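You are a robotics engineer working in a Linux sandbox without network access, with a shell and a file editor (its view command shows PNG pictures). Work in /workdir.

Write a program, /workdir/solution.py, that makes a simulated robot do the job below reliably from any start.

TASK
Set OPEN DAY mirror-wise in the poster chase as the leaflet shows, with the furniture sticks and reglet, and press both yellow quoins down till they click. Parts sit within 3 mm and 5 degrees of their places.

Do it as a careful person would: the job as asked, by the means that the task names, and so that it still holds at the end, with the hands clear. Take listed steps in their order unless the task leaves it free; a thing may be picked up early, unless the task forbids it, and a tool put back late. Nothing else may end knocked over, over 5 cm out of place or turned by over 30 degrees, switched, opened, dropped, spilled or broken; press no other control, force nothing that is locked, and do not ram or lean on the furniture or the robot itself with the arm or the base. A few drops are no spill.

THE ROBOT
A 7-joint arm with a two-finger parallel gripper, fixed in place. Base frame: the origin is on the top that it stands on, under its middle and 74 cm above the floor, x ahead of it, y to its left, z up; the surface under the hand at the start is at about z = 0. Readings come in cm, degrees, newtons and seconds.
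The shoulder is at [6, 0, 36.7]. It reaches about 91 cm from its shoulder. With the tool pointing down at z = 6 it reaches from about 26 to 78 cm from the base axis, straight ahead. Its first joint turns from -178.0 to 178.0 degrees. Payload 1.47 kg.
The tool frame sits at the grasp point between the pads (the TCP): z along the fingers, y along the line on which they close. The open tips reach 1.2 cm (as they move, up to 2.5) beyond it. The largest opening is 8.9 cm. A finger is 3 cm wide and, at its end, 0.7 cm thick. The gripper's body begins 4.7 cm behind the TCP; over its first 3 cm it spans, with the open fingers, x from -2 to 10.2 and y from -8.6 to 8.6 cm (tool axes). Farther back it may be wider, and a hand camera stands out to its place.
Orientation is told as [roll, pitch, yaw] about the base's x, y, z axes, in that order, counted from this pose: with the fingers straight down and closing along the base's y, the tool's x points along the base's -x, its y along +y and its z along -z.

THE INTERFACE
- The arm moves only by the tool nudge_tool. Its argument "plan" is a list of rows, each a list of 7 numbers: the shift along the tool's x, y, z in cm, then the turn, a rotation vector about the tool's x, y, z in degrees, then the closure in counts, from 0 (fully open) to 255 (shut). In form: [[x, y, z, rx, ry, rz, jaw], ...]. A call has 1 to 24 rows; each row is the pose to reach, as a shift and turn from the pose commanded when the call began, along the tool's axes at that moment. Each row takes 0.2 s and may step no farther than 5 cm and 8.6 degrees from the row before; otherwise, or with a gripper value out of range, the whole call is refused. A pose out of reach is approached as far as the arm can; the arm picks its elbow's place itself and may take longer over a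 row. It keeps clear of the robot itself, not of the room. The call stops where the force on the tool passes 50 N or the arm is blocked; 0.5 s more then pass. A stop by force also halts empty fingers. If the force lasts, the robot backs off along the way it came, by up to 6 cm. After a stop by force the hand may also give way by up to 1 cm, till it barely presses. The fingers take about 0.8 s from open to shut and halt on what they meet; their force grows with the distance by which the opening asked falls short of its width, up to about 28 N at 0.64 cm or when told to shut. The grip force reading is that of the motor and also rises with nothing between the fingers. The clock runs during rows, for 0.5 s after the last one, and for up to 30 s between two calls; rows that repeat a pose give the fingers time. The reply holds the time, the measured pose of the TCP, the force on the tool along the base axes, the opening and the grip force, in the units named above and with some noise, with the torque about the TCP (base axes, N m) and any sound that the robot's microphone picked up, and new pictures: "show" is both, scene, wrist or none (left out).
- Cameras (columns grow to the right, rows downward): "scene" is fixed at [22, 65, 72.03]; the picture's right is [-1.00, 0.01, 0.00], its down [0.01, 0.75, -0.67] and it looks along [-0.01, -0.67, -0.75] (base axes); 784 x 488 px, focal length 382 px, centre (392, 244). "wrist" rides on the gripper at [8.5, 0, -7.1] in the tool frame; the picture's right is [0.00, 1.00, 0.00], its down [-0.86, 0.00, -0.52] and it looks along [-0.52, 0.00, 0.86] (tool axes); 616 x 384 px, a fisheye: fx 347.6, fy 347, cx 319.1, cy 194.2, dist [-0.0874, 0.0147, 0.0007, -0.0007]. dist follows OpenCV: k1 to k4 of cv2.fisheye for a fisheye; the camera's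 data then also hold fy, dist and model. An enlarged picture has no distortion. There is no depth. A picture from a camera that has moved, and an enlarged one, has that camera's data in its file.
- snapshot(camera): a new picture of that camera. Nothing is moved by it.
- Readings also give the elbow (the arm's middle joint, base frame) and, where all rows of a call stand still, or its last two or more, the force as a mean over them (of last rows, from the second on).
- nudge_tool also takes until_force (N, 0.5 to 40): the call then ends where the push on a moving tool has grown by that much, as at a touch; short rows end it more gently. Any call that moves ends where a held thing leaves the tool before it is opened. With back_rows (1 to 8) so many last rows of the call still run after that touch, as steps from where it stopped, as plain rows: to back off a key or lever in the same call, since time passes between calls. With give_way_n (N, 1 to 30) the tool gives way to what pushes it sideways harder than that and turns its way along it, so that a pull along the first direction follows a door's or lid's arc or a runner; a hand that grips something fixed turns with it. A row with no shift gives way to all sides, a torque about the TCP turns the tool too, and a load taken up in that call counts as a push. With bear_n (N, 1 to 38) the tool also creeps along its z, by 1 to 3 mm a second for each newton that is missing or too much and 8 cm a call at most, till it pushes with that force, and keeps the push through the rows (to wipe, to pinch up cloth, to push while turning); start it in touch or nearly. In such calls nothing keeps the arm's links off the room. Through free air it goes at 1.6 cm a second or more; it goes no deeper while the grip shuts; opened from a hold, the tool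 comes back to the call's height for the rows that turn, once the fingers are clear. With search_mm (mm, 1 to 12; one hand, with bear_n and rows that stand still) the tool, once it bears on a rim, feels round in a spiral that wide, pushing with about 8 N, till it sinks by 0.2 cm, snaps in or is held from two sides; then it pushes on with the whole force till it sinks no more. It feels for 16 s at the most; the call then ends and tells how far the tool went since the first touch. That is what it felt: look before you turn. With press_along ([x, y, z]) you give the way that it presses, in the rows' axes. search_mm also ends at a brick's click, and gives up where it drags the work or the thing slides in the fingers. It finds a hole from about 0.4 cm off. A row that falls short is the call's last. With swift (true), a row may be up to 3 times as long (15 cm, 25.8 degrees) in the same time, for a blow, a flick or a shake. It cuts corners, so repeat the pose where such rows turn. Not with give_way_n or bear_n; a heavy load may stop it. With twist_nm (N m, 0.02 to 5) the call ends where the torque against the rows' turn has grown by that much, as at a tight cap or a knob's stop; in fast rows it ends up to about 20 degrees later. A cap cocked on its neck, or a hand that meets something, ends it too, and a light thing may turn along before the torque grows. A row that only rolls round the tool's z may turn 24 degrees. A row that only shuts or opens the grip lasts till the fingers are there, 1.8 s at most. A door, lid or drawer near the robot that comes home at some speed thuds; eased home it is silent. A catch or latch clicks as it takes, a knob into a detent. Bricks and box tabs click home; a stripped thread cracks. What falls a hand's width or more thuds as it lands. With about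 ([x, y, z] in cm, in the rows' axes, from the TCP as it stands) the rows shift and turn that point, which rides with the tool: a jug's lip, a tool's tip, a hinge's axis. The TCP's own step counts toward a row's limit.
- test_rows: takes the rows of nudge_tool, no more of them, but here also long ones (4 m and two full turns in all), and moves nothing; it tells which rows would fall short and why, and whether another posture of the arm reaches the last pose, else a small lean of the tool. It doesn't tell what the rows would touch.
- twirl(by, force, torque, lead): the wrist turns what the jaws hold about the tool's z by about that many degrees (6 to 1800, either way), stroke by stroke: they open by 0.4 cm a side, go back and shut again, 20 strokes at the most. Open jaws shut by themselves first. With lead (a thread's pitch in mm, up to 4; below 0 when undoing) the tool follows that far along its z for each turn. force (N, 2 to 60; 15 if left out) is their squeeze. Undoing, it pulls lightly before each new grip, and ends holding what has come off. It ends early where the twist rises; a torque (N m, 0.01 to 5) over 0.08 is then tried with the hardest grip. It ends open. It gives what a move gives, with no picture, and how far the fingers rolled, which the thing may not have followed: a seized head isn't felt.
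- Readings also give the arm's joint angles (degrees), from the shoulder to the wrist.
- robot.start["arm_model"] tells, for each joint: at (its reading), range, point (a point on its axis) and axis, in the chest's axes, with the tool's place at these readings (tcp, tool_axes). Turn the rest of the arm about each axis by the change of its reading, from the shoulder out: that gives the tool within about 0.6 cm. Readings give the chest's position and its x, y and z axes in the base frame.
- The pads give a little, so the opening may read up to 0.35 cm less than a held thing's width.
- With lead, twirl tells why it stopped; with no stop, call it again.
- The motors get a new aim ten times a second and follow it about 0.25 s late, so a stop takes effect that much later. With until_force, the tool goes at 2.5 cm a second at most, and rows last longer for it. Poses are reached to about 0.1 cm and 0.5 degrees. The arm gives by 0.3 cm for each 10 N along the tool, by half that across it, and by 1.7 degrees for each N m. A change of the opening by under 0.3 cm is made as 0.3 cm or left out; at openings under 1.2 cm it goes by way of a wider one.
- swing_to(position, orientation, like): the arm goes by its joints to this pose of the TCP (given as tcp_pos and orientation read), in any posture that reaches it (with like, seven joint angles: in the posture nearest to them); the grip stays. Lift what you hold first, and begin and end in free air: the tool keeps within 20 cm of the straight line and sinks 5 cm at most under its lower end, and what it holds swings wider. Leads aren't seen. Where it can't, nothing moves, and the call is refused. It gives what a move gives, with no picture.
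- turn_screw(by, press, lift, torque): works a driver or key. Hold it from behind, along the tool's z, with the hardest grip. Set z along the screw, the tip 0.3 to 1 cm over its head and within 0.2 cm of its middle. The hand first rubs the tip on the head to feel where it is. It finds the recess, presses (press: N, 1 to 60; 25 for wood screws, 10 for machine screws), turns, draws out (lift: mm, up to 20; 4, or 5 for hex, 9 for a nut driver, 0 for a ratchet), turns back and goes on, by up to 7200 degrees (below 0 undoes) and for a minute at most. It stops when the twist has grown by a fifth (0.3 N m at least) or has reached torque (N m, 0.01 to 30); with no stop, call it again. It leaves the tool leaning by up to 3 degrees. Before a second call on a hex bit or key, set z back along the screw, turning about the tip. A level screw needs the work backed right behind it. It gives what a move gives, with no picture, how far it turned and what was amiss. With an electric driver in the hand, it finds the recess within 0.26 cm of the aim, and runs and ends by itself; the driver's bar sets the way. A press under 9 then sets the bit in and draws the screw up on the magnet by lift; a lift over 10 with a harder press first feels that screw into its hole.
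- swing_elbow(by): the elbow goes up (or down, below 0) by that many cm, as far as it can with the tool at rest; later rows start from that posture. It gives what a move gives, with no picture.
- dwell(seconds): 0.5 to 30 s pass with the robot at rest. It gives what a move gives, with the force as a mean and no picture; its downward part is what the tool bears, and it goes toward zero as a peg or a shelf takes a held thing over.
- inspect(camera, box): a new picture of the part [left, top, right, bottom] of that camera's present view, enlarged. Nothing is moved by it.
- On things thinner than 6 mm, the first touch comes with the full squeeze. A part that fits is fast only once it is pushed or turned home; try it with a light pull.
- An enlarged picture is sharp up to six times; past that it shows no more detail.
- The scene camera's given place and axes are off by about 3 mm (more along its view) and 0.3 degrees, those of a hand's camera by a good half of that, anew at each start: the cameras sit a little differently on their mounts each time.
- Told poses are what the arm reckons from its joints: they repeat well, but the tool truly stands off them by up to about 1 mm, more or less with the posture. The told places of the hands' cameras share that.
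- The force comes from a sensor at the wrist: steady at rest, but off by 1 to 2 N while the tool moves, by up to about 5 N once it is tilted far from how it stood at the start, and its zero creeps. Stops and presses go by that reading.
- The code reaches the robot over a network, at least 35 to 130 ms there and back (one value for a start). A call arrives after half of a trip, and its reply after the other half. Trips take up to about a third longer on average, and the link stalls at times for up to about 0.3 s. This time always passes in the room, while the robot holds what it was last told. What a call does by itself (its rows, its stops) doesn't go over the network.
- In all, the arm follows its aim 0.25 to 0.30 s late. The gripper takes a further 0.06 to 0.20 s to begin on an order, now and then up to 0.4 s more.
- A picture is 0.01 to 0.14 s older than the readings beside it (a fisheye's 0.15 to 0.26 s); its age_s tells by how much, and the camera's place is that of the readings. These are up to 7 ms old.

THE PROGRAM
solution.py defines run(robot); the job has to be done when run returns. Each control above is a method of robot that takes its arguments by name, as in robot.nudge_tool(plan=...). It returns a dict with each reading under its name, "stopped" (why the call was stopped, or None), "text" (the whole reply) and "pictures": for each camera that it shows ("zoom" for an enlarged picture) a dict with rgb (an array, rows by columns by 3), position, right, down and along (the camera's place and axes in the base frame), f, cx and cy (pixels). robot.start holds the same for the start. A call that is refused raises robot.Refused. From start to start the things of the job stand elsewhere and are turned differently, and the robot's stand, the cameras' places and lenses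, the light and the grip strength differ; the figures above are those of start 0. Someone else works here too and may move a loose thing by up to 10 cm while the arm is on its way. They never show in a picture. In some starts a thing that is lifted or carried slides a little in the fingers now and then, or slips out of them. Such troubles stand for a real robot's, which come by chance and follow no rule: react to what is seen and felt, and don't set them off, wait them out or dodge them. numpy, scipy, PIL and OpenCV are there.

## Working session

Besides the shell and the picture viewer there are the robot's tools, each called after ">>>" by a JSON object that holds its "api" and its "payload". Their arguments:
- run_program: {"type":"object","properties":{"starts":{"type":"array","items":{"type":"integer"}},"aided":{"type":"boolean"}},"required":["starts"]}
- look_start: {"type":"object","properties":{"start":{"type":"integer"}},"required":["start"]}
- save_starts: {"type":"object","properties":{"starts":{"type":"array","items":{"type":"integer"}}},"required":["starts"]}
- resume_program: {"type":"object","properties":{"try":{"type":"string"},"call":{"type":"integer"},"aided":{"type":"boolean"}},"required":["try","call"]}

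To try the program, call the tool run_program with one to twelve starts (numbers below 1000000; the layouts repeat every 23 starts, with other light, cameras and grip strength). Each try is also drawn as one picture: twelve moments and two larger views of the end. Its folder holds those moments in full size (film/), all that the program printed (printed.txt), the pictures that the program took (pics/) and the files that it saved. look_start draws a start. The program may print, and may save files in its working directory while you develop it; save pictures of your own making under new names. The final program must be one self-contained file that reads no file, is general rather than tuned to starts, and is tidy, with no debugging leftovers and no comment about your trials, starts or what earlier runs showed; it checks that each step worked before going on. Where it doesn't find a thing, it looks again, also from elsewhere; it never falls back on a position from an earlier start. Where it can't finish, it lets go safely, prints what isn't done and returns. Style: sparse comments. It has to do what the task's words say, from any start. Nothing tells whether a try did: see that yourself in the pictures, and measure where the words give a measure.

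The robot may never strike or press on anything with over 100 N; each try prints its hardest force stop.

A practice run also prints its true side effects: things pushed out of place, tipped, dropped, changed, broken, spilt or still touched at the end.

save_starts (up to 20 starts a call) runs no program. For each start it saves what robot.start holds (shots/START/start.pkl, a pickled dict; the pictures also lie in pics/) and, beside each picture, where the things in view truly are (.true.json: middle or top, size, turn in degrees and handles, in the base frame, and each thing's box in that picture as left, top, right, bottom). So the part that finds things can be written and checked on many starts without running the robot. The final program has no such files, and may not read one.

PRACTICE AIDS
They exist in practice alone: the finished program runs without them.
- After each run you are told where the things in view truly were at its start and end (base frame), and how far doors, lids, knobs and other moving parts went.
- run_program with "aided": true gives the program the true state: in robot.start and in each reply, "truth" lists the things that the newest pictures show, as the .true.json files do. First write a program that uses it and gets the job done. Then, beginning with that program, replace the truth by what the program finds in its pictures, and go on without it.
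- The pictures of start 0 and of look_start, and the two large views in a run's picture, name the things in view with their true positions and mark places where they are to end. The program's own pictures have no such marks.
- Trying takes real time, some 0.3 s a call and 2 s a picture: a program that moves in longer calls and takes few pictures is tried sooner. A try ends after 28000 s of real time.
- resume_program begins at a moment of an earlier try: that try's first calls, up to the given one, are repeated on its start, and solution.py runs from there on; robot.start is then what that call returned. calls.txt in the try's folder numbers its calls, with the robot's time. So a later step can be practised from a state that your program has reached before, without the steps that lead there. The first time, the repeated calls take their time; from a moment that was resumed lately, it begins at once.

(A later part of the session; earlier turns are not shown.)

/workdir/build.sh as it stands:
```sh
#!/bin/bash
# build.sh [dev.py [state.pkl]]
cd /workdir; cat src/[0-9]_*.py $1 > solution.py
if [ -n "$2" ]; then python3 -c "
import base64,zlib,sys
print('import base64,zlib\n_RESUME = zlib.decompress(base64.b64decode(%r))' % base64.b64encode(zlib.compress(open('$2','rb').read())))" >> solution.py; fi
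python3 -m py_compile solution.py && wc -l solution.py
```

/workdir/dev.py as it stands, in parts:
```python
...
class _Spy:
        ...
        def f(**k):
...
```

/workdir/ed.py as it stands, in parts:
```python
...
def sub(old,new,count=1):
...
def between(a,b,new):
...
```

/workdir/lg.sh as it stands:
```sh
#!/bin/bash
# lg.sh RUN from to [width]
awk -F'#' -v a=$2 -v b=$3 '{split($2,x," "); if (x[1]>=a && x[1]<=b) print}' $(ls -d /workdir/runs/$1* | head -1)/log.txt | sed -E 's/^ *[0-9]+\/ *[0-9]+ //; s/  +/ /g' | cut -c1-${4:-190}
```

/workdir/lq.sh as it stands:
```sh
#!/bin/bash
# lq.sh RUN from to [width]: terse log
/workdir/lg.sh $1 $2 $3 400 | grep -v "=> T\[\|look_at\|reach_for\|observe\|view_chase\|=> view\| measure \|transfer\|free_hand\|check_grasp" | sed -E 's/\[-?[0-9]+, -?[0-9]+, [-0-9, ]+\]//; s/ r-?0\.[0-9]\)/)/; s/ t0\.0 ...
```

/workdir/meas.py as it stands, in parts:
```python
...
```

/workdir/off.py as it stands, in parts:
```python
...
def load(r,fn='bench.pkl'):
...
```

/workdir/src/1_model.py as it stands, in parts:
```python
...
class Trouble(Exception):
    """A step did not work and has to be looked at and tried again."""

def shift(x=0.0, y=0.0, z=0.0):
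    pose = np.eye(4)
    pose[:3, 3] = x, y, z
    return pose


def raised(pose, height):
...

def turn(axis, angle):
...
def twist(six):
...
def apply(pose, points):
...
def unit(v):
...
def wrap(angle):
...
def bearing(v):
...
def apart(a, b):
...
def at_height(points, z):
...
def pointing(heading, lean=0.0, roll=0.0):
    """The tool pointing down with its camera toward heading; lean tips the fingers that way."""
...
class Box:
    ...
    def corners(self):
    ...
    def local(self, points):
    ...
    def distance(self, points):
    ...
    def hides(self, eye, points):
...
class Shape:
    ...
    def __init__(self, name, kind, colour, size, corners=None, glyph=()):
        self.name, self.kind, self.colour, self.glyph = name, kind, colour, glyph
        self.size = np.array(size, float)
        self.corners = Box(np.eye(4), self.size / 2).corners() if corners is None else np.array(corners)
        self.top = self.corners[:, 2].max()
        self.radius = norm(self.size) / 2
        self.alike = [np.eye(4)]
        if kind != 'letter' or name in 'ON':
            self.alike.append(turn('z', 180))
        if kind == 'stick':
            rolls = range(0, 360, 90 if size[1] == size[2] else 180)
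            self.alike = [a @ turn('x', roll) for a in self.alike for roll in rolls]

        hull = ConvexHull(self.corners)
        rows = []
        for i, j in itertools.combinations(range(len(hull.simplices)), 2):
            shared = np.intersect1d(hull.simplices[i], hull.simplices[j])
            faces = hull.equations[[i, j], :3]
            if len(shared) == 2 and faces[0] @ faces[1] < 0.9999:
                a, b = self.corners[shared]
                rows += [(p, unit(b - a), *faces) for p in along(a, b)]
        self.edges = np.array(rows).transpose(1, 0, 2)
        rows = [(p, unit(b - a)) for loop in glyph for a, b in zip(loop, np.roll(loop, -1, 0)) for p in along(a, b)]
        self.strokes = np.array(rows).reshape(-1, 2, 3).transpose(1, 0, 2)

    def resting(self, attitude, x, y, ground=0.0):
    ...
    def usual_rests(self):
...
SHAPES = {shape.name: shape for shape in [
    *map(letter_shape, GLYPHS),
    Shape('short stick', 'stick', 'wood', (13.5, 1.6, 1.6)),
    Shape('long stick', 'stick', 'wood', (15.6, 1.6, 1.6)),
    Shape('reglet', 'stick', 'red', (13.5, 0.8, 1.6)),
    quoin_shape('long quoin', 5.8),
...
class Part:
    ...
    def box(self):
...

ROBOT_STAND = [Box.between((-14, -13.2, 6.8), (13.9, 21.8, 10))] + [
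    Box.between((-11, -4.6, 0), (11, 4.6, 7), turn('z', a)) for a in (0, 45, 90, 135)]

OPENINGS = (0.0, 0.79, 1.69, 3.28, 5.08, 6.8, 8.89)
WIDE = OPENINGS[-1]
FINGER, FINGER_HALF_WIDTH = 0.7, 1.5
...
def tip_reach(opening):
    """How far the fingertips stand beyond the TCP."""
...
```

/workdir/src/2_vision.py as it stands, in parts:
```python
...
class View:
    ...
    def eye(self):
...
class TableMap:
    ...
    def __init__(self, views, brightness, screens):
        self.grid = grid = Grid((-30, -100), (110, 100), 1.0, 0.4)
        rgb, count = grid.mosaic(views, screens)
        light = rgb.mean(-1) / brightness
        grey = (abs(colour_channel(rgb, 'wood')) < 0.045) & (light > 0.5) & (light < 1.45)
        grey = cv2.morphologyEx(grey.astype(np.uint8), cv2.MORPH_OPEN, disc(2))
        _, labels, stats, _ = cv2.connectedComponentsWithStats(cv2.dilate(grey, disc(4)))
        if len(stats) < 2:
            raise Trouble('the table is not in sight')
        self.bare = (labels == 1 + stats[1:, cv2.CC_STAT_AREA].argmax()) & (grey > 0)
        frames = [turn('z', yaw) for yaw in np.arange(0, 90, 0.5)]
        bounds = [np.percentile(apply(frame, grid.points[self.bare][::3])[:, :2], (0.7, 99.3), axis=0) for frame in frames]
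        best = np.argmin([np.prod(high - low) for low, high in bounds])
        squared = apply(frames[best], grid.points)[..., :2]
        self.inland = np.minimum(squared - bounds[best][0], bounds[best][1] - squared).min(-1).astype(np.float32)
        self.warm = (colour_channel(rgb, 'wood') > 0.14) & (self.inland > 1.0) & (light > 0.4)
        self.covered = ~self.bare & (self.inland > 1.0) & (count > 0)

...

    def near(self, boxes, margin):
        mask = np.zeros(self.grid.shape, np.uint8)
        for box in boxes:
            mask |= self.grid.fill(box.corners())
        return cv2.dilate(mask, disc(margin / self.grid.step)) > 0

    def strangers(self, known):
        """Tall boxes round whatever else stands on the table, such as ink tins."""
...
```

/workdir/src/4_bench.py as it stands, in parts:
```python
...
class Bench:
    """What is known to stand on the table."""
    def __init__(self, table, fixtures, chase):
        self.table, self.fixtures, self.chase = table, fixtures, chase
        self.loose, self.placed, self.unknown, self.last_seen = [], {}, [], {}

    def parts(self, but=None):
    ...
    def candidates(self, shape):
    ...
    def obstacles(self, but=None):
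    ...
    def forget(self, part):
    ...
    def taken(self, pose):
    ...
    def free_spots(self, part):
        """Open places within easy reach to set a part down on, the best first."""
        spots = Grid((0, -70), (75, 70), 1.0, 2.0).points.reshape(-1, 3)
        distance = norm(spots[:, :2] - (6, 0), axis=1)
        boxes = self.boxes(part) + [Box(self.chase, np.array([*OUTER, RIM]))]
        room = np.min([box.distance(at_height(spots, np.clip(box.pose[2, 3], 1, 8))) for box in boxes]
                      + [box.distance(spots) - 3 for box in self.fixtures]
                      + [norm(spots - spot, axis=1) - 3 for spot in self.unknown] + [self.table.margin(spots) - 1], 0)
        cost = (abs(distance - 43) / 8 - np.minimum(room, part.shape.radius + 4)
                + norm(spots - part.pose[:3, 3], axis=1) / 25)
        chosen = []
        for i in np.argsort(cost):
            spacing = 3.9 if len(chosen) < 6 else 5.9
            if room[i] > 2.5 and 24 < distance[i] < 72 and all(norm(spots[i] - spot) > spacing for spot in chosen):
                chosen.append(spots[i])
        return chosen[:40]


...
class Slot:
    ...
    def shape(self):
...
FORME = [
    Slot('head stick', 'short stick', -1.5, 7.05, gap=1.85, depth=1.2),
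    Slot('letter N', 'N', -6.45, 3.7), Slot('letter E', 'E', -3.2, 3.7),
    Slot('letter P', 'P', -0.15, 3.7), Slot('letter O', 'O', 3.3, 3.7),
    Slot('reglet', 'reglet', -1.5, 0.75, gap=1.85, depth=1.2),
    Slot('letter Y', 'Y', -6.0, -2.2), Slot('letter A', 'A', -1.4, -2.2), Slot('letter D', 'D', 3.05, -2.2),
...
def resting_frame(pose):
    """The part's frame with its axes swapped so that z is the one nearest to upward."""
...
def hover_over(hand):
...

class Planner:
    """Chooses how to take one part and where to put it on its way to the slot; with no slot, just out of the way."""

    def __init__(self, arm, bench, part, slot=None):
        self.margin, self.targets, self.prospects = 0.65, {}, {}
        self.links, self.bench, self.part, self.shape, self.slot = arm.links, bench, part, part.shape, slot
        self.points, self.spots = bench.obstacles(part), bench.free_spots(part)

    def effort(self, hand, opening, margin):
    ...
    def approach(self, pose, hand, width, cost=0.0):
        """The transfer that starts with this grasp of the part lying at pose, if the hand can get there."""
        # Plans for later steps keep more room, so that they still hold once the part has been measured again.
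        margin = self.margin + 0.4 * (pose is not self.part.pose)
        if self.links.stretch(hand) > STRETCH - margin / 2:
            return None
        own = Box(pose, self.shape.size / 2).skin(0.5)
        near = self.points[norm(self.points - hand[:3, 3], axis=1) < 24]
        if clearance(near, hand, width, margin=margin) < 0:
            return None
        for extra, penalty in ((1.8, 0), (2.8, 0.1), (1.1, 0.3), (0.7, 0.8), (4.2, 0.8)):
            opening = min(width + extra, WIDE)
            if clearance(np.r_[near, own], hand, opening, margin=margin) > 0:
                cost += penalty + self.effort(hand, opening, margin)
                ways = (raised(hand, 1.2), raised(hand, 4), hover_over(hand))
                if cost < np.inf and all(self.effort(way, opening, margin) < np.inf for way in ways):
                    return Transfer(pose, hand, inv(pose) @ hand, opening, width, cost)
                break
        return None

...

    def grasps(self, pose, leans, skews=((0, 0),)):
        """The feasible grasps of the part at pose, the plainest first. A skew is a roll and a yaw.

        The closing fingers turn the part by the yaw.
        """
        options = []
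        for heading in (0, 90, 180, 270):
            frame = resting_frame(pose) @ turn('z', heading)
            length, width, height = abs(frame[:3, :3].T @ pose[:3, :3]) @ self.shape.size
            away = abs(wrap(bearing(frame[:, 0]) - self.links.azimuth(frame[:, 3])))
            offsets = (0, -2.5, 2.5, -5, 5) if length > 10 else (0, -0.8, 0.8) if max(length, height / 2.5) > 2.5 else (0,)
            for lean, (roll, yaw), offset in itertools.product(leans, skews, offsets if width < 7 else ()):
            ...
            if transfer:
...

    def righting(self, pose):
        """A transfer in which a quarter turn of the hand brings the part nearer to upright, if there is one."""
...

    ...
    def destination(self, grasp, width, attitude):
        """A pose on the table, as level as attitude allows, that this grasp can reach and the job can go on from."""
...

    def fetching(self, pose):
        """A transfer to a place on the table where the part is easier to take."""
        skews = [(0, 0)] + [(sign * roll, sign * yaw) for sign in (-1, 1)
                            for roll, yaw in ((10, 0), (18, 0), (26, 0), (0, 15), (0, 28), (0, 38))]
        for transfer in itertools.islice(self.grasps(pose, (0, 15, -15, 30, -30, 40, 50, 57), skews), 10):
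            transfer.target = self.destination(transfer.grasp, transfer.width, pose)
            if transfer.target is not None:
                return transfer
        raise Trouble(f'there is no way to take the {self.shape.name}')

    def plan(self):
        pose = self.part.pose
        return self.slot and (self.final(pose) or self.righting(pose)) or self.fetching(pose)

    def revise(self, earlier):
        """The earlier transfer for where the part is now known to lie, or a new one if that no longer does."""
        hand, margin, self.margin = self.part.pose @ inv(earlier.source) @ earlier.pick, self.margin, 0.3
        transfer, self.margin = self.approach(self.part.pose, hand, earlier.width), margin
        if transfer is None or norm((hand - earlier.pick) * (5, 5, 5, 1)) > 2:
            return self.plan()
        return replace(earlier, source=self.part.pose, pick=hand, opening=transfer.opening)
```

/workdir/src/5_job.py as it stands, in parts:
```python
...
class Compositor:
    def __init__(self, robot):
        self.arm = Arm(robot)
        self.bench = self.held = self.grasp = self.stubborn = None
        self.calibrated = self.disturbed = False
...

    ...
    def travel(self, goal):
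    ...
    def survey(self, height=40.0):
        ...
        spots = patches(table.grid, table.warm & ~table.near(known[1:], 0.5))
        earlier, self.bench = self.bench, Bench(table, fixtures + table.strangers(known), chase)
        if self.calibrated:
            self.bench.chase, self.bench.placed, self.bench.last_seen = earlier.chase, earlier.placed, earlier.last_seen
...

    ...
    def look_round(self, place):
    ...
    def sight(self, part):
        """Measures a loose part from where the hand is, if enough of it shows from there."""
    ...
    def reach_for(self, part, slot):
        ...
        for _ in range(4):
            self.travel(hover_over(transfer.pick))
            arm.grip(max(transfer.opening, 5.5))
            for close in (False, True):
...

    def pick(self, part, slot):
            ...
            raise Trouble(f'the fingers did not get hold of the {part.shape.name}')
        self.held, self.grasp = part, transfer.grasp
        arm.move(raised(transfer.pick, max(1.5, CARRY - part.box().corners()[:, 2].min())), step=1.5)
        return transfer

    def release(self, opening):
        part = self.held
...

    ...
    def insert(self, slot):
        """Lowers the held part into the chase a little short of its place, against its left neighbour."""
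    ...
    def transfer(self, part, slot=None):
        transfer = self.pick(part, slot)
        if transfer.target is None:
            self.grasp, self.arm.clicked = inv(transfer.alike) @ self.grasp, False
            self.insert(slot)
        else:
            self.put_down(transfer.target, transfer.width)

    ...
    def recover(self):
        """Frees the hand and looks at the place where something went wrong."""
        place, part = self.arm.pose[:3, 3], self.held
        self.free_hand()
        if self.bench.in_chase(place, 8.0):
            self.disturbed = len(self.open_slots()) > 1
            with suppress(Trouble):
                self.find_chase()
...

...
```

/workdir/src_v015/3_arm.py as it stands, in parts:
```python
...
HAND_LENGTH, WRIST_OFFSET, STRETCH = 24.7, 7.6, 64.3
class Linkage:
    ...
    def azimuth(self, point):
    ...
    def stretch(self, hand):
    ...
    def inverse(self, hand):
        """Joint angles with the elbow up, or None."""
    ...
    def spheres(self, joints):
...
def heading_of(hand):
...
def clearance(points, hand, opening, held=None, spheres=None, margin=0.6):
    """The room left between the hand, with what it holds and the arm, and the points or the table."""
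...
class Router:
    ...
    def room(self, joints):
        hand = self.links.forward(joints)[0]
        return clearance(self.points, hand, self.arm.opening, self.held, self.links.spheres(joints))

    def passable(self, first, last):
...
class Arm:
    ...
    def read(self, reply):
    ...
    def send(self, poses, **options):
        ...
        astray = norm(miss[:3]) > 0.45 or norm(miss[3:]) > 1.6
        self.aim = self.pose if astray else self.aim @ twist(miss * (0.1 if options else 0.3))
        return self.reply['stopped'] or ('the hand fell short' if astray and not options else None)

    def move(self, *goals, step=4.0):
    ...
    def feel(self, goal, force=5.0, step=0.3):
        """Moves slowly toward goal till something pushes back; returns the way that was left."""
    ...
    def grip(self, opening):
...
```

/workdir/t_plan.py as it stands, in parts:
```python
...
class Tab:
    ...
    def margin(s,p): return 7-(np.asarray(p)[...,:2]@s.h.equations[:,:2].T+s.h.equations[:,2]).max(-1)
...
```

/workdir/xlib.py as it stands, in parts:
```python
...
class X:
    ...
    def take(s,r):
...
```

View /workdir/my/a.png

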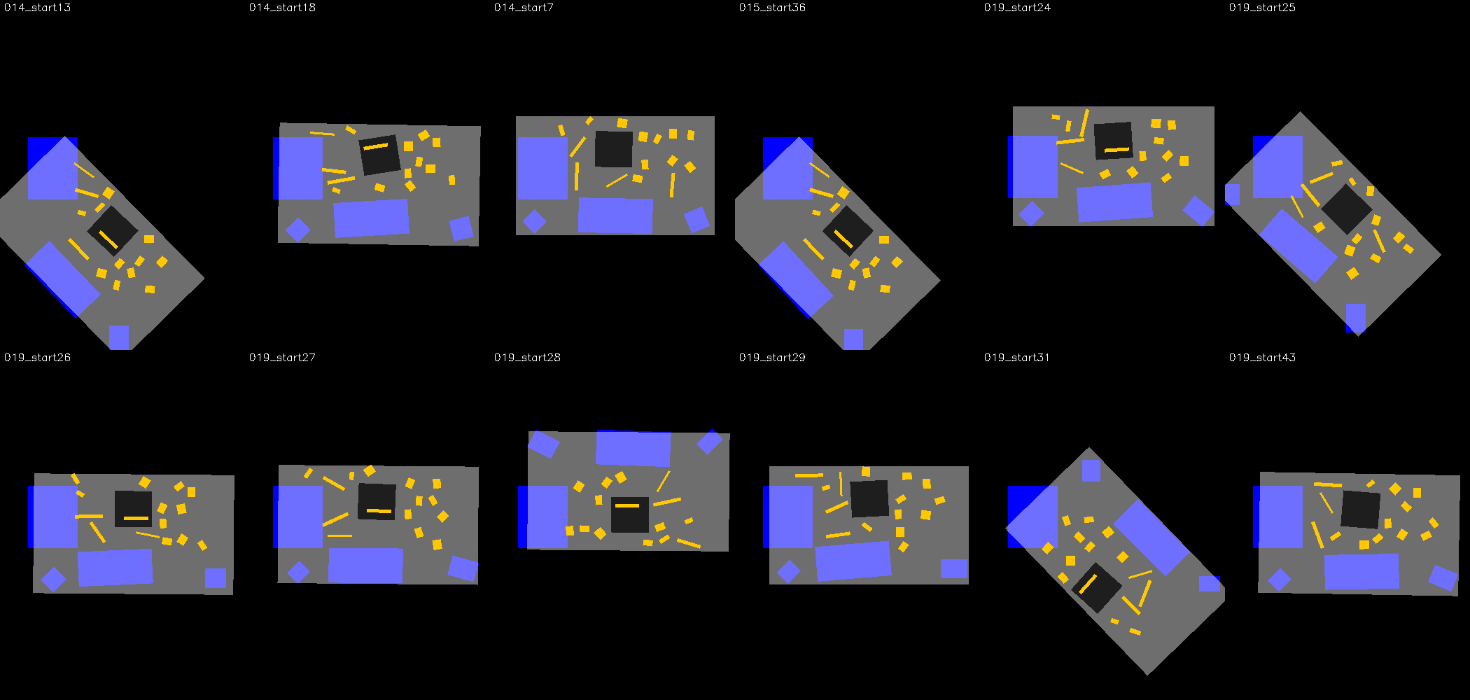

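```bash
cd /workdir && ./lq.sh 019_start26 478 566 170 | grep -v recognise; grep -n "short quoin" runs/019_start26/log.txt | head -3 | cut -c1-200
```

```text
#478 . nudge 11 5.0 H(64.19,17.50,3.34 h-72.7 l-14.8) w 5.8  
#479 . nudge 5 4.0 H(64.17,17.48,2.76 h-72.7 l-14.8) w 5.8  
#479 release 6.90
#480 . nudge 1 H(64.17,17.48,2.75 h-72.7 l-15.3) w 6.87  
#481 . nudge 4 H(64.16,17.49,6.71 h-72.7 l-15.2) w 6.87  
#481 advance 
#481 pick long quoinP(64.00,18.00,0.65 y17.2 t90.0) long quoin
#482 . swing 0 H(65.73,12.44,10.18 h107.1 l60.1) w 6.87  
#483 . nudge 1 H(65.73,12.44,10.19 h107.1 l60.1) w 7.6  
#483 sight long quoinP(64.00,18.00,0.65 y17.2 t90.0)
#485 . nudge 3 H(64.49,16.23,5.64 h107.6 l60.0) w 7.6  
#485 sight long quoinP(63.98,18.02,0.65 y17.3 t90.0)
#487 . nudge 2 H(64.52,16.23,5.67 h107.5 l60.0) w 7.6  
#488 . nudge 8 6.0 H(64.50,16.25,2.64 h107.0 l60.0) w 7.6  
#489 . nudge 1 H(64.51,16.24,2.66 h107.0 l60.0) w 5.8  
#490 . nudge 5 H(64.55,16.29,7.16 h107.1 l60.0) w 5.8  
#490 put_down P(64.00,16.00,1.05 y-134.6) 5.80
#491 . swing 0 H(65.42,14.60,7.41 h-44.5 l-29.9) w 5.8  
#492 . nudge 11 5.0 H(65.40,14.60,3.59 h-44.5 l-29.9) w 5.8  
#493 . nudge 5 4.0 H(65.43,14.59,2.94 h-44.5 l-29.9) w 5.8  
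#493 release 6.90
#494 . nudge 1 H(65.43,14.59,2.94 h-44.5 l-29.8) w 6.87  
#495 . nudge 4 H(65.46,14.63,6.91 h-44.5 l-29.8) w 6.87  
#495 advance 
#495 pick long quoinP(64.00,16.00,1.05 y-134.6) long quoin
#496 . swing 0 H(65.01,17.09,12.99 h45.4) w 6.87  
#497 . nudge 1 H(65.03,17.08,13.00 h45.4) w 5.47  
#497 sight long quoinP(64.00,16.00,1.05 y-134.6)
#499 . nudge 3 H(63.93,16.00,7.00 h45.4) w 5.47  
#499 sight long quoinP(63.98,15.97,1.05 y-134.5)
#501 . nudge 2 H(63.94,16.01,7.02 h45.4) w 3.08  
#502 . nudge 8 6.0 H(63.93,15.97,3.99 h45.4) w 3.08  
#503 . nudge 1 H(63.92,15.98,4.00 h45.4) w 1.27  
#504 . nudge 4 H(63.95,16.02,8.48 h45.4) w 0.0  stopped in row 4: the held thing left the tool; the commanded pose is now the measured one 
#504 !! TROUBLE stopped in row 4: the held thing left the tool; the commanded pose is now the measured one
#504 recover 
#505 . dwell 0 H(63.99,16.02,8.48 h45.4) w 0.0  
#505 study long quoin [63.95 16.02 8.49] 9
#506 . swing 0 H(62.27,15.38,17.81 h15.4 l9.9) w 0.0  
#507 . nudge 1 H(62.30,15.36,17.79 h15.4 l9.9) w 8.88  
#509 . swing 0 H(68.62,13.15,16.89 h-29.7 l-15.0) w 8.88  
#510 locate [view114 view115] long quoin [63.95 16.02 8.49] 9
#510 locate => [0.87 long quoinP(63.97,15.98,1.05 y47.3)]
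#510 look_round [63.95 16.02 8.49]
#511 . swing 0 H(64.28,16.03,27.62 h15.7 l10.1) w 8.88  
#512 advance 
#512 pick long quoinP(63.97,15.98,1.05 y47.3) long quoin
#513 . swing 0 H(64.98,17.07,12.98 h47.5) w 8.88  
#514 . nudge 1 H(64.98,17.05,13.02 h47.4) w 5.47  
#514 sight long quoinP(63.97,15.98,1.05 y47.3)
#516 . nudge 3 H(63.99,16.01,6.99 h47.5) w 5.47  
#516 sight long quoinP(63.99,16.05,1.05 y47.4)
#518 . nudge 2 H(63.99,16.01,7.01 h47.5) w 3.08  
#519 . nudge 8 6.0 H(63.95,16.02,3.98 h47.5) w 3.08  
#520 . nudge 1 H(63.95,16.02,3.99 h47.5) w 1.25  
#521 . nudge 5 H(63.92,16.02,8.50 h47.5) w 1.25  
#521 insert long quoin
#522 . swing 0 H(47.50,16.10,8.54 h-0.1) w 1.25  
#523 fit [-0.04 0.12 0. 0. 0. 0.09] 0.78
#524 inhand view120 0.86 [-0.08 0.04 0.08 0. -0.04 -0.01] 0.86 [ 0.05 0.04 -0.15 0. -3.85 -0.02]
#525 . nudge 2 H(47.46,16.00,7.30 h-0.0) w 1.25  
#526 . nudge 11 5.0 H(47.44,16.04,4.57 h0.0) w 1.27  
#526 release 1.75
#527 . nudge 1 H(47.47,15.97,4.57 h0.0) w 1.76  
#528 . nudge 4 H(47.38,15.96,8.52 h0.0) w 1.76  
#528 advance 
#528 press long quoinP(47.52,15.96,1.45 y179.9) long quoin
#528 inspect long quoinP(47.52,15.96,1.45 y179.9) long quoin
#529 . swing 0 H(43.63,15.94,12.13 h0.0) w 1.76  
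#530 . nudge 1 H(43.65,15.96,12.16 h0.0) w 8.88  
#531 inspect => [ 0.09 -0.1 0. -0.01 0.01 0.25]
#532 . nudge 1 H(43.65,15.95,12.15 h0.0) w 0.0  
#533 . swing 0 H(47.48,15.94,7.52 h0.0) w 0.0  
#534 . nudge 11 4.0 H(47.53,15.96,5.05 h0.0) w 0.0  stopped in row 11: F 
#535 . nudge 22 16 H(47.52,15.96,5.05 h0.0) w 0.0  stopped in row 8: F 
#536 . nudge 22 25 H(47.48,15.95,4.93 h0.0) w 0.0  stopped in row 13: F {'heard': 'snap'}
#537 . nudge 2 H(47.53,15.96,8.96 h0.0) w 0.0  
#537 advance 
#537 pick short quoinP(15.61,17.63,0.65 y149.1 t90.0) short quoin
#538 . swing 0 H(19.29,16.95,12.54 h149.3 l30.0 r-10.0) w 0.0  
#539 . nudge 1 H(19.29,16.95,12.53 h149.3 l30.1 r-10.1) w 5.52  
#539 sight short quoinP(15.61,17.63,0.65 y149.1 t90.0)
#541 . nudge 3 H(17.58,16.86,6.62 h149.3 l30.1 r-10.1) w 5.52  
#541 sight short quoinP(15.61,17.66,0.65 y149.0 t90.0)
#543 . nudge 2 H(17.58,16.86,6.63 h149.3 l30.0 r-10.1) w 3.92  
#544 . nudge 8 6.0 H(17.63,16.92,3.62 h149.3 l30.0 r-10.1) w 3.92  
#545 . nudge 1 H(17.77,16.92,3.69 h149.2 l29.9 r-10.0) w 0.0 F [1.1, 0.3, 4.0]  
#546 . nudge 1 H(17.76,16.91,3.71 h149.3 l30.0 r-10.1) w 3.88  
#547 . nudge 4 H(19.24,16.93,12.47 h149.7 l29.9 r-9.9) w 3.88  
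#547 !! TROUBLE the fingers did not get hold of the short quoin
#547 recover 
#548 . dwell 0 H(19.23,16.94,12.45 h149.7 l30.0 r-9.9) w 3.88  
#548 look_round [19.24 16.93 12.48]
#549 . swing 0 H(26.46,25.87,24.94 h52.2 l-14.9) w 3.88  
#550 . nudge 1 H(26.45,25.87,24.92 h52.2 l-15.0) w 8.88  
#551 advance 
#551 pick short quoinP(15.02,17.69,0.65 y130.0 t90.0) short quoin
#552 . swing 0 H(20.12,18.75,10.53 h11.6 l-30.0) w 8.88  
#553 . nudge 1 H(20.12,18.76,10.52 h12.2 l-30.0) w 5.96  
#553 sight short quoinP(15.02,17.69,0.65 y130.0 t90.0)
#555 . nudge 3 H(16.16,17.95,6.08 h11.6 l-29.9) w 5.96  
#555 sight short quoinP(15.03,17.71,0.65 y129.8 t90.0)
#557 . nudge 2 H(16.18,17.95,6.08 h11.6 l-29.9) w 5.96  
#558 . nudge 8 6.0 H(16.18,17.95,3.12 h12.1 l-29.9) w 5.96  
#559 . nudge 1 H(16.68,18.08,3.55 h11.7 l-29.5) w 0.0 F [5.6, -1.7, 15.6]  
#560 . nudge 1 H(16.66,18.04,3.60 h11.7 l-29.5) w 6.01  
#561 . nudge 4 H(15.69,17.86,5.81 h12.2 l-30.4) w 6.01  {'out of reach, approached as far as the arm can': "row 1 (row 1: the arm would meet the robot's body; short by 0.
#561 !! TROUBLE the hand fell short
#561 recover 
#562 . dwell 0 H(15.73,17.88,5.78 h12.1 l-30.5) w 6.01  
#562 look_round [15.69 17.86 5.82]
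#563 . swing 0 H(26.87,21.00,24.98 h16.7 l-14.7) w 6.01  
#564 . nudge 1 H(26.75,20.96,24.98 h16.7 l-14.8) w 8.88  
#565 advance 
#565 pick short quoinP(13.71,18.44,0.65 y141.0 t90.0) short quoin
#565 !! TROUBLE there is no way to take the short quoin
#565 recover 
#566 . dwell 0 H(26.75,20.96,24.98 h16.7 l-14.8) w 8.88  
#566 look_round [26.75 20.96 24.99]
80:    77/ 113 #44          recognise view18 [15.9  17.86  1.  ] => [[0.83 short quoin P(15.61,17.63,0.65 y149.1 t90.0)] [0.79 short quoin P(16.10,17.97,1.05 y148.3 t0.0)] [0.74 short quoin P(15.66,17
81:    77/ 121 #44          recognise view18 [15.9  17.86  1.  ] => [[0.76 short quoin H(15.88,17.91,1.05 h148.6 l0.0 r0.0)] [0.48 long quoin H(15.14,18.36,1.05 h148.7 l-0.0 r0.0)] [0.25 B P(12.45,15.
82:    77/ 123 #44          recognise view18 [13.24 26.23  1.  ] => [[0.92 long quoin P(12.84,26.18,0.65 y120.8 t90.0)] [0.84 long quoin P(12.92,26.34,0.65 y-59.0 t90.0)] [0.80 short quoin P(12.44,26.
```

```bash
cd /workdir && cp -r src src_v019 && cat ed.py t_mc.py t_plan.py
```

```text
import glob
def sub(old,new,count=1):
    hits=[f for f in sorted(glob.glob('/workdir/src/*.py')) if old in open(f).read()]
    assert len(hits)==1,(hits,old[:80])
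    s=open(hits[0]).read(); assert count==0 or s.count(old)==count,(s.count(old),old[:80])
    open(hits[0],'w').write(s.replace(old,new))
def between(a,b,new):
    hits=[f for f in sorted(glob.glob('/workdir/src/*.py')) if a in open(f).read()]
    assert len(hits)==1,(hits,a)
    s=open(hits[0]).read(); assert s.count(a)==1,a; i=s.index(a); j=s.index(b,i+1) if b else len(s)
    open(hits[0],'w').write(s[:i]+new+s[j:])
# Monte-Carlo: one part displaced by up to 10 cm; can the planner deal with it?
from t_plan import *
import signal
rng=np.random.default_rng(int(sys.argv[1])); N=int(sys.argv[2]); fails=[]
def setup(s):
    class R: start=pickle.load(open(f'/workdir/shots/{s}/start.pkl','rb'))
    arm=Arm(R); T=truth(s); g=lambda n:[t for t in T if t['name']==n]
    if not g('poster chase'): return
    c=g('poster chase')[0]; chase=shift(*c['centre'][:2])@turn('z',c['yaw']); fx=list(ROBOT_STAND)
    for t in g('leaflet'):
        L=min((shift(*t['centre'][:2])@turn('z',t['yaw']+a)@shift(0,-9.65) for a in (0,180)),key=lambda L:apart(L,chase)); fx+=leaflet_boxes(L)
    B=Bench(Tab(np.array([t['centre'][:2] for t in T]+[(0,0)])),fx,chase); B.loose=list(filter(None,map(part_of,T)))
    return (arm,B) if len(B.loose)>10 else None
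def alarm(*a): raise Trouble('slow')
signal.signal(signal.SIGALRM,alarm)
n=0
while n<N and __name__=='__main__':
    s=rng.integers(23)
    if s==21 or not (r:=setup(s)): continue
    arm,B=r; k=rng.integers(13)
    for slot in FORME[:k]:
        for p in B.candidates(slot.shape)[:1]: B.loose.remove(p); p.pose=slot.pose(B.chase); B.placed[slot]=p
    slot=FORME[k]
    if not B.candidates(slot.shape): continue
    p=B.candidates(slot.shape)[0]; old=p.pose; a=rng.uniform(0,7); d=rng.uniform(4,10)
    p.pose=shift(d*np.cos(a),d*np.sin(a))@shift(*old[:2,3])@turn('z',rng.uniform(-25,25))@shift(*-old[:2,3])@old
    if p.box().distance(B.obstacles(p)).min()<0.8 or B.table.margin(p.pose[:3,3])<2 or B.in_chase(p.pose[:3,3]): continue
    n+=1; new=p.pose; t=time.time(); signal.alarm(90)
    try:
        for j in range(4):
            f=Planner(arm,B,p,slot).plan()
            if f.target is None: break
            p.pose=f.target
    except Trouble as e:
        print(n,'start',s,slot.title,old[:2,3],'->',new[:2,3],'yaw %.0f'%bearing(new[:,0]),'gap %.1f'%Part(p.shape,new).box().distance(B.obstacles(p)).min(),'step',j,str(e)[:9],'%.0fs'%(time.time()-t),flush=True); fails.append((s,k,old,new)); pickle.dump(fails,open(f'my/mc{sys.argv[1]}.pkl','wb'))
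    signal.alarm(0)
print('done',n)
import pickle,time,json,glob,sys
exec(''.join(open(f).read() for f in sorted(glob.glob('/workdir/src/[1-4]_*.py'))))
np.set_printoptions(suppress=True,precision=0,linewidth=170)
def truth(s):
    T={}
    for f in glob.glob(f'/workdir/shots/{s}/pics/*.true.json'):
        d=json.load(open(f)); d=d if isinstance(d,list) else d['things']
        for t in d: T[t['name'],tuple(t['centre'])]=t
    return list(T.values())
def part_of(t):
    n=t['name']; c=t['centre']
    if n.startswith('letter'): sh=SHAPES[n.split()[1].upper()]
    elif 'stick' in n: sh=SHAPES[n.replace('furniture ','')]
    elif 'reglet' in n: sh=SHAPES['reglet']
    elif 'quoin' in n: sh=SHAPES[n]
    else: return None
    return Part(sh,sh.resting(turn('z',t['yaw']+(90 if n=='short quoin' else 0))@sh.usual_rests()[0],*c[:2]))
class Tab:
    def __init__(s,pts): s.h=ConvexHull(pts)
    def margin(s,p): return 7-(np.asarray(p)[...,:2]@s.h.equations[:,:2].T+s.h.equations[:,2]).max(-1)
def desc(h):
    hd=heading_of(h); r=inv(pointing(hd))[:3,:3]@h[:3,:3]
    return f'({h[0,3]:.0f},{h[1,3]:.0f}) h{hd:.0f} l{np.degrees(np.arctan2(r[0,2],r[0,0])):.0f} r{np.degrees(np.arcsin(h[2,1])):.0f}'
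if __name__=='__main__':
  for s in map(int,sys.argv[1:]):
    class R: start=pickle.load(open(f'/workdir/shots/{s}/start.pkl','rb'))
    arm=Arm(R); T=truth(s); g=lambda n:[t for t in T if t['name']==n]
    if not g('poster chase'): continue
    c=g('poster chase')[0]; chase=shift(*c['centre'][:2])@turn('z',c['yaw']); fx=list(ROBOT_STAND)
    for t in g('leaflet'):
        L=min((shift(*t['centre'][:2])@turn('z',t['yaw']+a)@shift(0,-9.65) for a in (0,180)),key=lambda L:apart(L,chase)); fx+=leaflet_boxes(L)
    B=Bench(Tab(np.array([t['centre'][:2] for t in T]+[(0,0)])),fx,chase); B.loose=list(filter(None,map(part_of,T)))
    print('START',s,len(B.loose))
    for slot in FORME:
        ps=[p for p in B.loose if p.shape is slot.shape]
        if not ps: continue
        p=ps[0]; t=time.time(); out=''
        try:
          for k in range(4):
            P=Planner(arm,B,p,slot); f=P.final(p.pose)
            if f: break
            f=P.plan(); out+=f' | {desc(f.pick)} -> {desc(f.target@inv(p.pose)@f.pick)}'; p.pose=f.target
        except Trouble as e: out+=f' FAIL {p.pose[:2,3]} {bearing(p.pose[:,0]):.0f}'
        if out and (slot.shape.kind!='quoin' or 'FAIL' in out or len(sys.argv)<6): print('  ',slot.title,out,'%.1fs'%(time.time()-t))
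        B.loose.remove(p); p.pose=slot.pose(chase); B.placed[slot]=p
```

```bash
cd /workdir && cat > e1.py <<'E'
import sys; sys.path.insert(0,'/workdir')
from ed import *
# keep-out wall
sub("""        squared = apply(frames[best], grid.points)[..., :2]
        self.inland = np.minimum(squared - bounds[best][0], bounds[best][1] - squared).min(-1).astype(np.float32)
""","""        self.top = Box.between(*at_height(bounds[best], 0), inv(frames[best]))
        self.inland = (self.top.half - abs(self.top.local(grid.points)))[..., :2].min(-1).astype(np.float32)
""")
sub("""    def near(self, boxes, margin):""","""    def backdrop(self, leaflet):
        \"\"\"A wall along the table's edge behind the leaflet, which keeps the arm off the furniture beyond it.\"\"\"
        frame = max((self.top.pose @ turn('z', yaw) for yaw in range(0, 360, 90)), key=lambda f: f[:, 1] @ leaflet[:, 1])
        x, y, _ = apply(inv(frame), self.top.corners()).max(0)
        return Box.between((-x - 20, y + 1, 0), (x + 20, y + 1, 36), frame)

    def near(self, boxes, margin):""")
sub("""        earlier, self.bench = self.bench, Bench(table, fixtures + table.strangers(known), chase)
""","""        fixtures += table.strangers(known) + ([] if leaflet is None else [table.backdrop(leaflet)])
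        earlier, self.bench = self.bench, Bench(table, fixtures, chase)
""")
sub("""        cost = (abs(distance - 43) / 8 - np.minimum(room, part.shape.radius + 4)
                + norm(spots - part.pose[:3, 3], axis=1) / 25)
""","""        round_a_corner = np.any([box.hides(at_height(self.chase[:3, 3], 8), spots) for box in self.fixtures], 0)
        cost = (abs(distance - 43) / 8 - np.minimum(room, part.shape.radius + 4)
                + norm(spots - part.pose[:3, 3], axis=1) / 25 + 20 * round_a_corner)
""")
# column
sub("""        return clearance(self.points, hand, self.arm.opening, self.held, self.links.spheres(joints))
""","""        room = clearance(self.points, hand, self.arm.opening, self.held, self.links.spheres(joints))
        return min(room, ROBOT_COLUMN.distance(apply(hand, self.held.corners())).min()) if self.held else room
""")
sub("""OPENINGS = (""","""OPENINGS = (""")
sub("""turn('z', a)) for a in (0, 45, 90, 135)]
""","""turn('z', a)) for a in (0, 45, 90, 135)]
ROBOT_COLUMN = Box.between((-3, -9, 10), (15, 9, 45))
""")
sub("""        self.aim = self.pose if astray else self.aim @ twist(miss * (0.1 if options else 0.3))
""","""        if self.reply['stopped'] or norm(self.reply['wrist_force']) < 7:
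            self.aim = self.pose if astray else self.aim @ twist(miss * (0.1 if options else 0.3))
""")
# bite
sub("""        self.edges = np.array(rows).transpose(1, 0, 2)
""","""        self.edges = np.array(rows).transpose(1, 0, 2)
        skin = Box(np.eye(4), self.size / 2).skin(0.22)
        self.faces = skin[(skin @ hull.equations[:, :3].T + hull.equations[:, 3]).max(1) < 0.05]
""")
E
python3 e1.py; cat > t_a.py <<'E'
exec(open('/workdir/off.py').read().split("if __name__")[0])
def bite(shape, grasp, width):
    x, y, z = apply(inv(grasp), shape.faces).T
    depth = np.minimum(FINGER_HALF_WIDTH - abs(x), tip_reach(width) - z)
    return min(depth[side * y > (side*y).max() - 0.1].max() for side in (-1, 1))
for name in ('short quoin','short stick','E'):
  sh=SHAPES[name]
  for rest in sh.usual_rests():
    pose=sh.resting(rest,0,0)
    for heading in (0,90,270):
        frame = resting_frame(pose) @ turn('z', heading)
        length, width, height = abs(frame[:3, :3].T @ pose[:3, :3]) @ sh.size
        if width>7: continue
        out=[]
        for lean in (0,15,-15,30,-30,-35,40,50,55,60):
            attitude = pointing(0, lean)
            tips = max(0.22 + abs(attitude[2,0])*1.6, height - 1.5)
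            out.append('%d:'%lean+'/'.join('%.2f'%bite(sh,inv(pose)@frame@shift(o,0,tips-height/2)@attitude@shift(z=-tip_reach(width)),width) for o in (0,.8*np.sign(lean))))
        print(name,heading,'w%.1f h%.1f'%(width,height),*out)
E
python3 t_a.py
```

```text
short quoin 0 w2.1 h1.3 0:0.86/0.86 15:0.65/0.64 -15:0.65/0.64 30:0.58/0.56 -30:0.58/0.56 -35:0.56/0.53 40:0.55/0.52 50:0.55/0.54 55:0.53/0.55 60:0.52/0.54
short quoin 90 w4.2 h1.3 0:1.08/1.08 15:0.86/0.85 -15:0.70/0.85 30:0.73/0.75 -30:0.35/0.75 -35:0.25/0.71 40:0.71/0.69 50:0.71/0.68 55:0.71/0.70 60:0.71/0.72
short quoin 270 w4.2 h1.3 0:1.08/1.08 15:0.70/0.85 -15:0.86/0.85 30:0.35/0.75 -30:0.73/0.75 -35:0.73/0.71 40:0.17/0.69 50:0.07/0.68 55:0.04/0.70 60:0.03/0.72
short quoin 0 w1.3 h2.1 0:1.50/1.50 15:1.47/1.49 -15:1.47/1.49 30:1.31/1.34 -30:1.31/1.34 -35:1.27/1.25 40:1.24/1.27 50:1.22/1.22 55:1.24/1.27 60:1.30/1.30
short quoin 90 w4.2 h2.1 0:1.50/1.50 15:1.46/1.47 -15:1.46/1.47 30:1.26/1.34 -30:1.26/1.34 -35:1.16/1.25 40:1.07/1.27 50:0.92/1.21 55:0.86/1.26 60:0.81/1.31
short quoin 270 w4.2 h2.1 0:1.50/1.50 15:1.46/1.47 -15:1.46/1.47 30:1.26/1.34 -30:1.26/1.34 -35:1.16/1.25 40:1.07/1.27 50:0.92/1.21 55:0.86/1.26 60:0.81/1.31
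short stick 0 w1.6 h1.6 0:1.38/1.38 15:1.10/1.08 -15:1.10/1.08 30:0.94/0.91 -30:0.94/0.91 -35:0.88/0.93 40:0.89/0.92 50:0.92/0.88 55:0.93/0.87 60:0.94/0.88
E 0 w5.1 h2.3 0:1.29/1.29 15:1.35/1.35 -15:1.35/1.35 30:1.32/1.33 -30:1.32/1.33 -35:1.26/1.24 40:1.25/1.27 50:1.21/1.21 55:1.24/1.26 60:1.30/1.30
E 90 w2.9 h2.3 0:1.29/1.29 15:1.36/1.34 -15:1.36/1.34 30:1.30/1.33 -30:1.30/1.33 -35:1.27/1.24 40:1.23/1.27 50:1.23/1.21 55:1.23/1.26 60:1.28/1.30
E 270 w2.9 h2.3 0:1.29/1.29 15:1.36/1.34 -15:1.36/1.34 30:1.30/1.33 -30:1.30/1.33 -35:1.27/1.24 40:1.23/1.27 50:1.23/1.21 55:1.23/1.26 60:1.28/1.30
```

```bash
cd /workdir && cat > e2.py <<'E'
import sys; sys.path.insert(0,'/workdir')
from ed import *
sub('''def shift(x=0.0''','''class Cramped(Trouble):
    """The fingers have no room to take a part where it lies."""


def shift(x=0.0''')
between("    def grasps(self, pose, leans","    def righting(",'''    def grasps(self, pose, leans=(0, 15, -15, 30, -30, 40, 50, 57)):
        """The feasible grasps of the part at pose, the plainest first."""
        options = []
        for heading in (0, 90, 180, 270):
            frame = resting_frame(pose) @ turn('z', heading)
            length, width, height = abs(frame[:3, :3].T @ pose[:3, :3]) @ self.shape.size
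            away = abs(wrap(bearing(frame[:, 0]) - self.links.azimuth(frame[:, 3])))
            offsets = (0, -2.5, 2.5, -5, 5) if length > 10 else (0, -0.8, 0.8)
            for lean, offset in itertools.product(leans, offsets if width < 7 else ()):
                droop = abs(np.sin(np.radians(lean))) * (FINGER_HALF_WIDTH + 0.1)
                tips = max(0.22 + droop, height - 1.5 if height < 10 else height / 2)
                hand = frame @ shift(offset, 0, tips - height / 2) @ pointing(0, lean) @ shift(z=-tip_reach(width))
                if self.bite(inv(pose) @ hand, width) > 0.5:
                    options.append((abs(lean) / 35 + abs(offset) / length * 3 + (away / 110) ** 2, hand, width))
        for cost, hand, width in sorted(options, key=lambda option: option[0]):
            transfer = self.approach(pose, hand, width, cost)
            if transfer:
                yield transfer

    def bite(self, grasp, width):
        """How far the part's faces reach in between the pads."""
        x, y, z = apply(inv(grasp), self.shape.faces).T
        depth = np.minimum(FINGER_HALF_WIDTH - abs(x), tip_reach(width) - z)
        return min(depth[out > out.max() - 0.1].max() for out in (y, -y))

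''')
between("    def fetching(self, pose):","    def plan(self):",'''    def fetching(self, pose):
        """A transfer to a place on the table where the part is easier to take."""
        for transfer in itertools.islice(self.grasps(pose), 10):
            transfer.target = self.destination(transfer.grasp, transfer.width, pose)
            if transfer.target is not None:
                return transfer
        raise Cramped(f'there is no room to take the {self.shape.name}')

    def ways_out(self):
        """The shifts by which the part can slide to where it can be taken, the roomiest first."""
        def room(way):
            box = Box(shift(*way) @ self.part.pose, self.shape.size / 2)
            return min(box.distance(self.points).min(), self.bench.table.margin(box.corners()).min())

        def cost(way):
            place = self.part.pose[:3, 3] + way
            return abs(norm((place - self.links.shoulder)[:2]) - 43) / 4 - min(room(way), 4) + norm(way) / 10

        least = min(room(np.zeros(3)), 1.0) - 0.15
        ways = [apply(turn('z', angle), (length, 0, 0)) for angle in range(0, 360, 15) for length in (2, 4, 7, 10)]
        for way in sorted(ways, key=cost):
            if all(room(way * k / 8) > least for k in range(1, 9)) and any(self.grasps(shift(*way) @ self.part.pose)):
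                yield way

    def touches(self, spot):
        """The feasible hand poses with the shut fingertips on a spot, the plainest first."""
        options = []
        near = self.points[norm(self.points - spot, axis=1) < 26]
        for heading, lean in itertools.product(range(0, 360, 15), (0, 25, -25, 42, -42, 55, 66)):
            hand = raised(shift(*spot), 0.3) @ pointing(heading, lean) @ shift(1.2 * np.sign(lean), 0, 0.3 - tip_reach(0))
            if clearance(near, raised(hand, 0.7), 0, margin=self.margin) > 0 and not self.bench.has_failed(hand):
                efforts = [self.effort(pose, 0, self.margin) for pose in (hand, raised(hand, 0.7), drawn_back(hand))]
                options += [(max(efforts) + abs(lean) / 35, hand)] * bool(max(efforts) < np.inf)
        return [hand for _, hand in sorted(options, key=lambda option: option[0])]

    def sliding(self):
        """A hand pose with the fingertips on the part, on its middle or else its leading end, and the way to draw it."""
        frame = resting_frame(self.part.pose)
        half = abs(frame[:3, :3].T @ self.part.pose[:3, :3]) @ self.shape.size / 2
        ways, touches = list(itertools.islice(self.ways_out(), 8)), functools.cache(self.touches)
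        for share, way in itertools.product((0, 1), ways):
            lead = share * np.maximum(half - 0.9, 0) * np.round(unit(way) @ frame[:3, :3])
            for hand in touches(tuple(apply(frame, at_height(lead, half[2])))):
                if all(self.effort(shift(*way * k / 4) @ hand, 0, self.margin) < np.inf for k in range(1, 5)):
                    return hand, way
        raise Trouble(f'there is no way to get at the {self.shape.name}')

''')
sub('''class Planner:''','''def drawn_back(hand):
    return raised(hand, 0.7) @ shift(z=-7)


class Planner:''')
sub("""        self.loose, self.placed, self.unknown, self.last_seen = [], {}, [], {}
""","""        self.loose, self.placed, self.unknown, self.last_seen, self.failed = [], {}, [], {}, []

    def has_failed(self, hand):
        \"\"\"Whether reaching for a part with this hand pose has gone wrong twice.\"\"\"
        return sum(norm((hand - other) * (5, 5, 5, 1)) < 1.5 for other in self.failed) > 1
""")
sub("""        if self.links.stretch(hand) > STRETCH - margin / 2:""","""        if self.links.stretch(hand) > STRETCH - margin / 2 or self.bench.has_failed(hand):""")
sub("self.bench = self.held = self.grasp = self.stubborn = None","self.bench = self.held = self.grasp = self.stubborn = self.attempt = None")
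sub("""            self.travel(hover_over(transfer.pick))
""","""            self.attempt = transfer.pick
            self.travel(hover_over(transfer.pick))
""")
sub("""        self.held, self.grasp = part, transfer.grasp
""","""        self.held, self.grasp, self.attempt, self.bench.failed = part, transfer.grasp, None, []
""")
sub("""        place, part = self.arm.pose[:3, 3], self.held
""","""        place, part = self.arm.pose[:3, 3], self.held
        if self.attempt is not None:
            self.bench.failed.append(self.attempt)
            place, self.attempt = self.attempt[:3, 3], None
""")
sub("""    def release(self, opening):""","""    def slide(self, part):
        \"\"\"Presses the shut fingertips on a part and draws it to where it can be taken.\"\"\"
        arm, before = self.arm, part.pose
        hand, way = Planner(arm, self.bench, part).sliding()
        self.attempt = hand
        arm.grip(0)
        self.travel(drawn_back(hand))
        self.sight(part)
        if apart(part.pose, before) > 0.4:
            return
        self.bench.forget(part)
        touched = not arm.feel(raised(hand, 0.7)) and arm.feel(raised(hand, -0.4), 3.0, 0.1)
        if touched:
            arm.feel(raised(arm.aim, -0.15), 12.0)
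            arm.feel(shift(*way) @ arm.aim, 12.0)
        arm.move(raised(arm.aim, 0.7), drawn_back(arm.aim), step=2.0)
        if not touched:
            raise Trouble(f'the fingertips did not find the {part.shape.name}')
        self.bench.failed.append(hand)
        self.attempt = None
        self.look_round(before[:3, 3] + way)

    def release(self, opening):""")
sub("""        transfer = self.pick(part, slot)
""","""        try:
            transfer = self.pick(part, slot)
        except Cramped:
            return self.slide(part)
""")
E
python3 e2.py; cat > t_a.py <<'E'
exec(open('/workdir/off.py').read().split("if __name__")[0])
def desc(h):
    hd=heading_of(h); r=inv(pointing(hd))[:3,:3]@h[:3,:3]
    return f'({h[0,3]:.1f},{h[1,3]:.1f},{h[2,3]:.1f}) h{hd:.0f} l{np.degrees(np.arctan2(r[0,2],r[0,0])):.0f}'
for fn in ('state537.pkl','trouble565.pkl'):
    c=load('019_start26',fn); p=c.bench.candidates(SHAPES['short quoin'])[0]
    t=time.time()
    try: f=Planner(c.arm,c.bench,p,FORME[-1]).plan(); print(desc(f.pick),f.width,f.target[:3,3])
    except Cramped:
        print(time.time()-t); h,w=Planner(c.arm,c.bench,p).sliding(); print('slide',desc(h),w,c.arm.links.inverse(h))
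    print(time.time()-t)
pts=c.bench.obstacles(p)
for z in (3.1,4,5,5.8,6.6): print(z,[round(clearance(pts,shift(x,17.9,z)@pointing(12,-30),6.0,margin=0),2) for x in (15.7,16.2)])
E
python3 t_a.py; grep "#561 " runs/019_start26/log.txt | cut -c1-500
```

```text
0.34458088874816895
slide (15.4,17.6,4.0) h0 l-25 [8.66 5.   0.  ] [ 36.2   15.29  14.62 164.03  42.49  23.06   8.52]
0.9728271961212158
0.20965814590454102
slide (14.2,18.4,4.0) h0 l-42 [6.06 3.5  0.  ] [ 29.92  24.63  11.56 153.61  34.5   40.85   7.79]
0.7660224437713623
3.1 [np.float64(0.54), np.float64(0.54)]
4 [np.float64(0.72), np.float64(1.15)]
5 [np.float64(0.49), np.float64(0.65)]
5.8 [np.float64(0.24), np.float64(0.51)]
6.6 [np.float64(0.02), np.float64(0.13)]
   883/ 945 #561        . nudge 4  H(15.69,17.86,5.81 h12.2 l-30.4 r0.2) w 6.01 F [-0.3, 0.2, 0.2] [35, 14, 12, 159, 25, 35, 11]  {'out of reach, approached as far as the arm can': "row 1 (row 1: the arm would meet the robot's body; short by 0.3 cm and 0.0 degrees)"}
   883/ 945 #561        !! TROUBLE the hand fell short
   883/ 945 #561  recover 
   883/ 945 #561    free_hand 
```

```bash
cd /workdir && python3 - <<'E'
import sys; sys.path.insert(0,'/workdir')
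from ed import *
sub("Box.between((-14, -13.2, 6.8), (13.9, 21.8, 10))","Box.between((-14, -13.6, 6.4), (14.3, 22.2, 10.4))")
E
./build.sh dev.py runs/019_start26/trouble565.pkl
```

```text
2125 solution.py
```

>>> {"api": "resume_program", "payload": {"try": "019_start26", "call": 565}}

```text
start 26: the program ran to its end; ended at 1071 s after 96 calls; force stops 0; side effects: none; picture: runs/020_start26/film.png
truly, at the start (base frame, cm): poster chase middle [46.0, 9.0, 1.0], turned 180.0 degrees; letter o block middle [62.5, 9.5, 1.2], turned -24.0 degrees; letter p block middle [72.0, 22.0, 1.2], turned 127.0 degrees; letter e block middle [85.6, -11.6, 1.2], turned -146.0 degrees; letter n block middle [65.4, -9.5, 1.2], turned 80.0 degrees; letter d block middle [74.2, -8.4, 1.2], turned 148.0 degrees; letter a block middle [52.4, 24.2, 1.2], turned 149.0 degrees; letter y block middle [73.5, 9.1, 1.2], turned -169.0 degrees; short furniture stick middle [25.9, -4.2, 0.8], turned -55.0 degrees; short furniture stick middle [26.8, 17.0, 0.8], turned -170.0 degrees; thin reglet middle [54.3, -5.7, 0.8], turned -11.0 degrees; long furniture stick middle [20.6, 4.9, 0.8], turned -179.0 degrees; long quoin middle [12.9, 26.3, 0.6], turned 121.0 degrees; short quoin middle [15.7, 17.7, 0.6], turned -121.0 degrees; leaflet middle [35.3, -24.5, 13.3], turned -177.0 degrees; letter b block middle [63.0, 0.9, 1.2], turned -176.0 degrees
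truly, at the end (base frame, cm): poster chase middle [46.0, 9.0, 1.0], turned 180.0 degrees; letter o block middle [42.7, 5.3, 1.6], turned 0.0 degrees; letter p block middle [46.1, 5.3, 1.6], turned -180.0 degrees; letter e block middle [49.2, 5.3, 1.6], turned 180.0 degrees; letter n block middle [52.4, 5.3, 1.6], turned 0.0 degrees; letter d block middle [42.9, 11.2, 1.6], turned -180.0 degrees; letter a block middle [47.4, 11.2, 1.6], turned -180.0 degrees; letter y block middle [52.0, 11.2, 1.6], turned -180.0 degrees; short furniture stick middle [47.5, 14.6, 1.2], turned 0.0 degrees; short furniture stick middle [47.5, 1.9, 1.2], turned 180.0 degrees; thin reglet middle [47.5, 8.3, 1.2], turned 0.0 degrees; long furniture stick middle [39.9, 9.0, 1.2], turned -90.0 degrees; long quoin middle [47.5, 16.2, 1.5], turned 180.0 degrees; short quoin middle [38.4, 9.0, 1.5], turned 180.0 degrees; letter b block middle [63.0, 0.9, 1.2], turned -176.0 degrees; leaflet middle [35.3, -24.5, 13.3], turned -177.0 degrees
truly, parts that move: proof press carriage slides from 0 (shut) to 600 (open) mm: 0 at the start, 0 to 0 on the way, 0 at the end; proof press roller turns from 0 (shut) to 360 (open) degrees: 0 at the start, 0 to 0 on the way, 0 at the end
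not done: short quoin
done 13/13, clock 1071, real 720, calls 96
```

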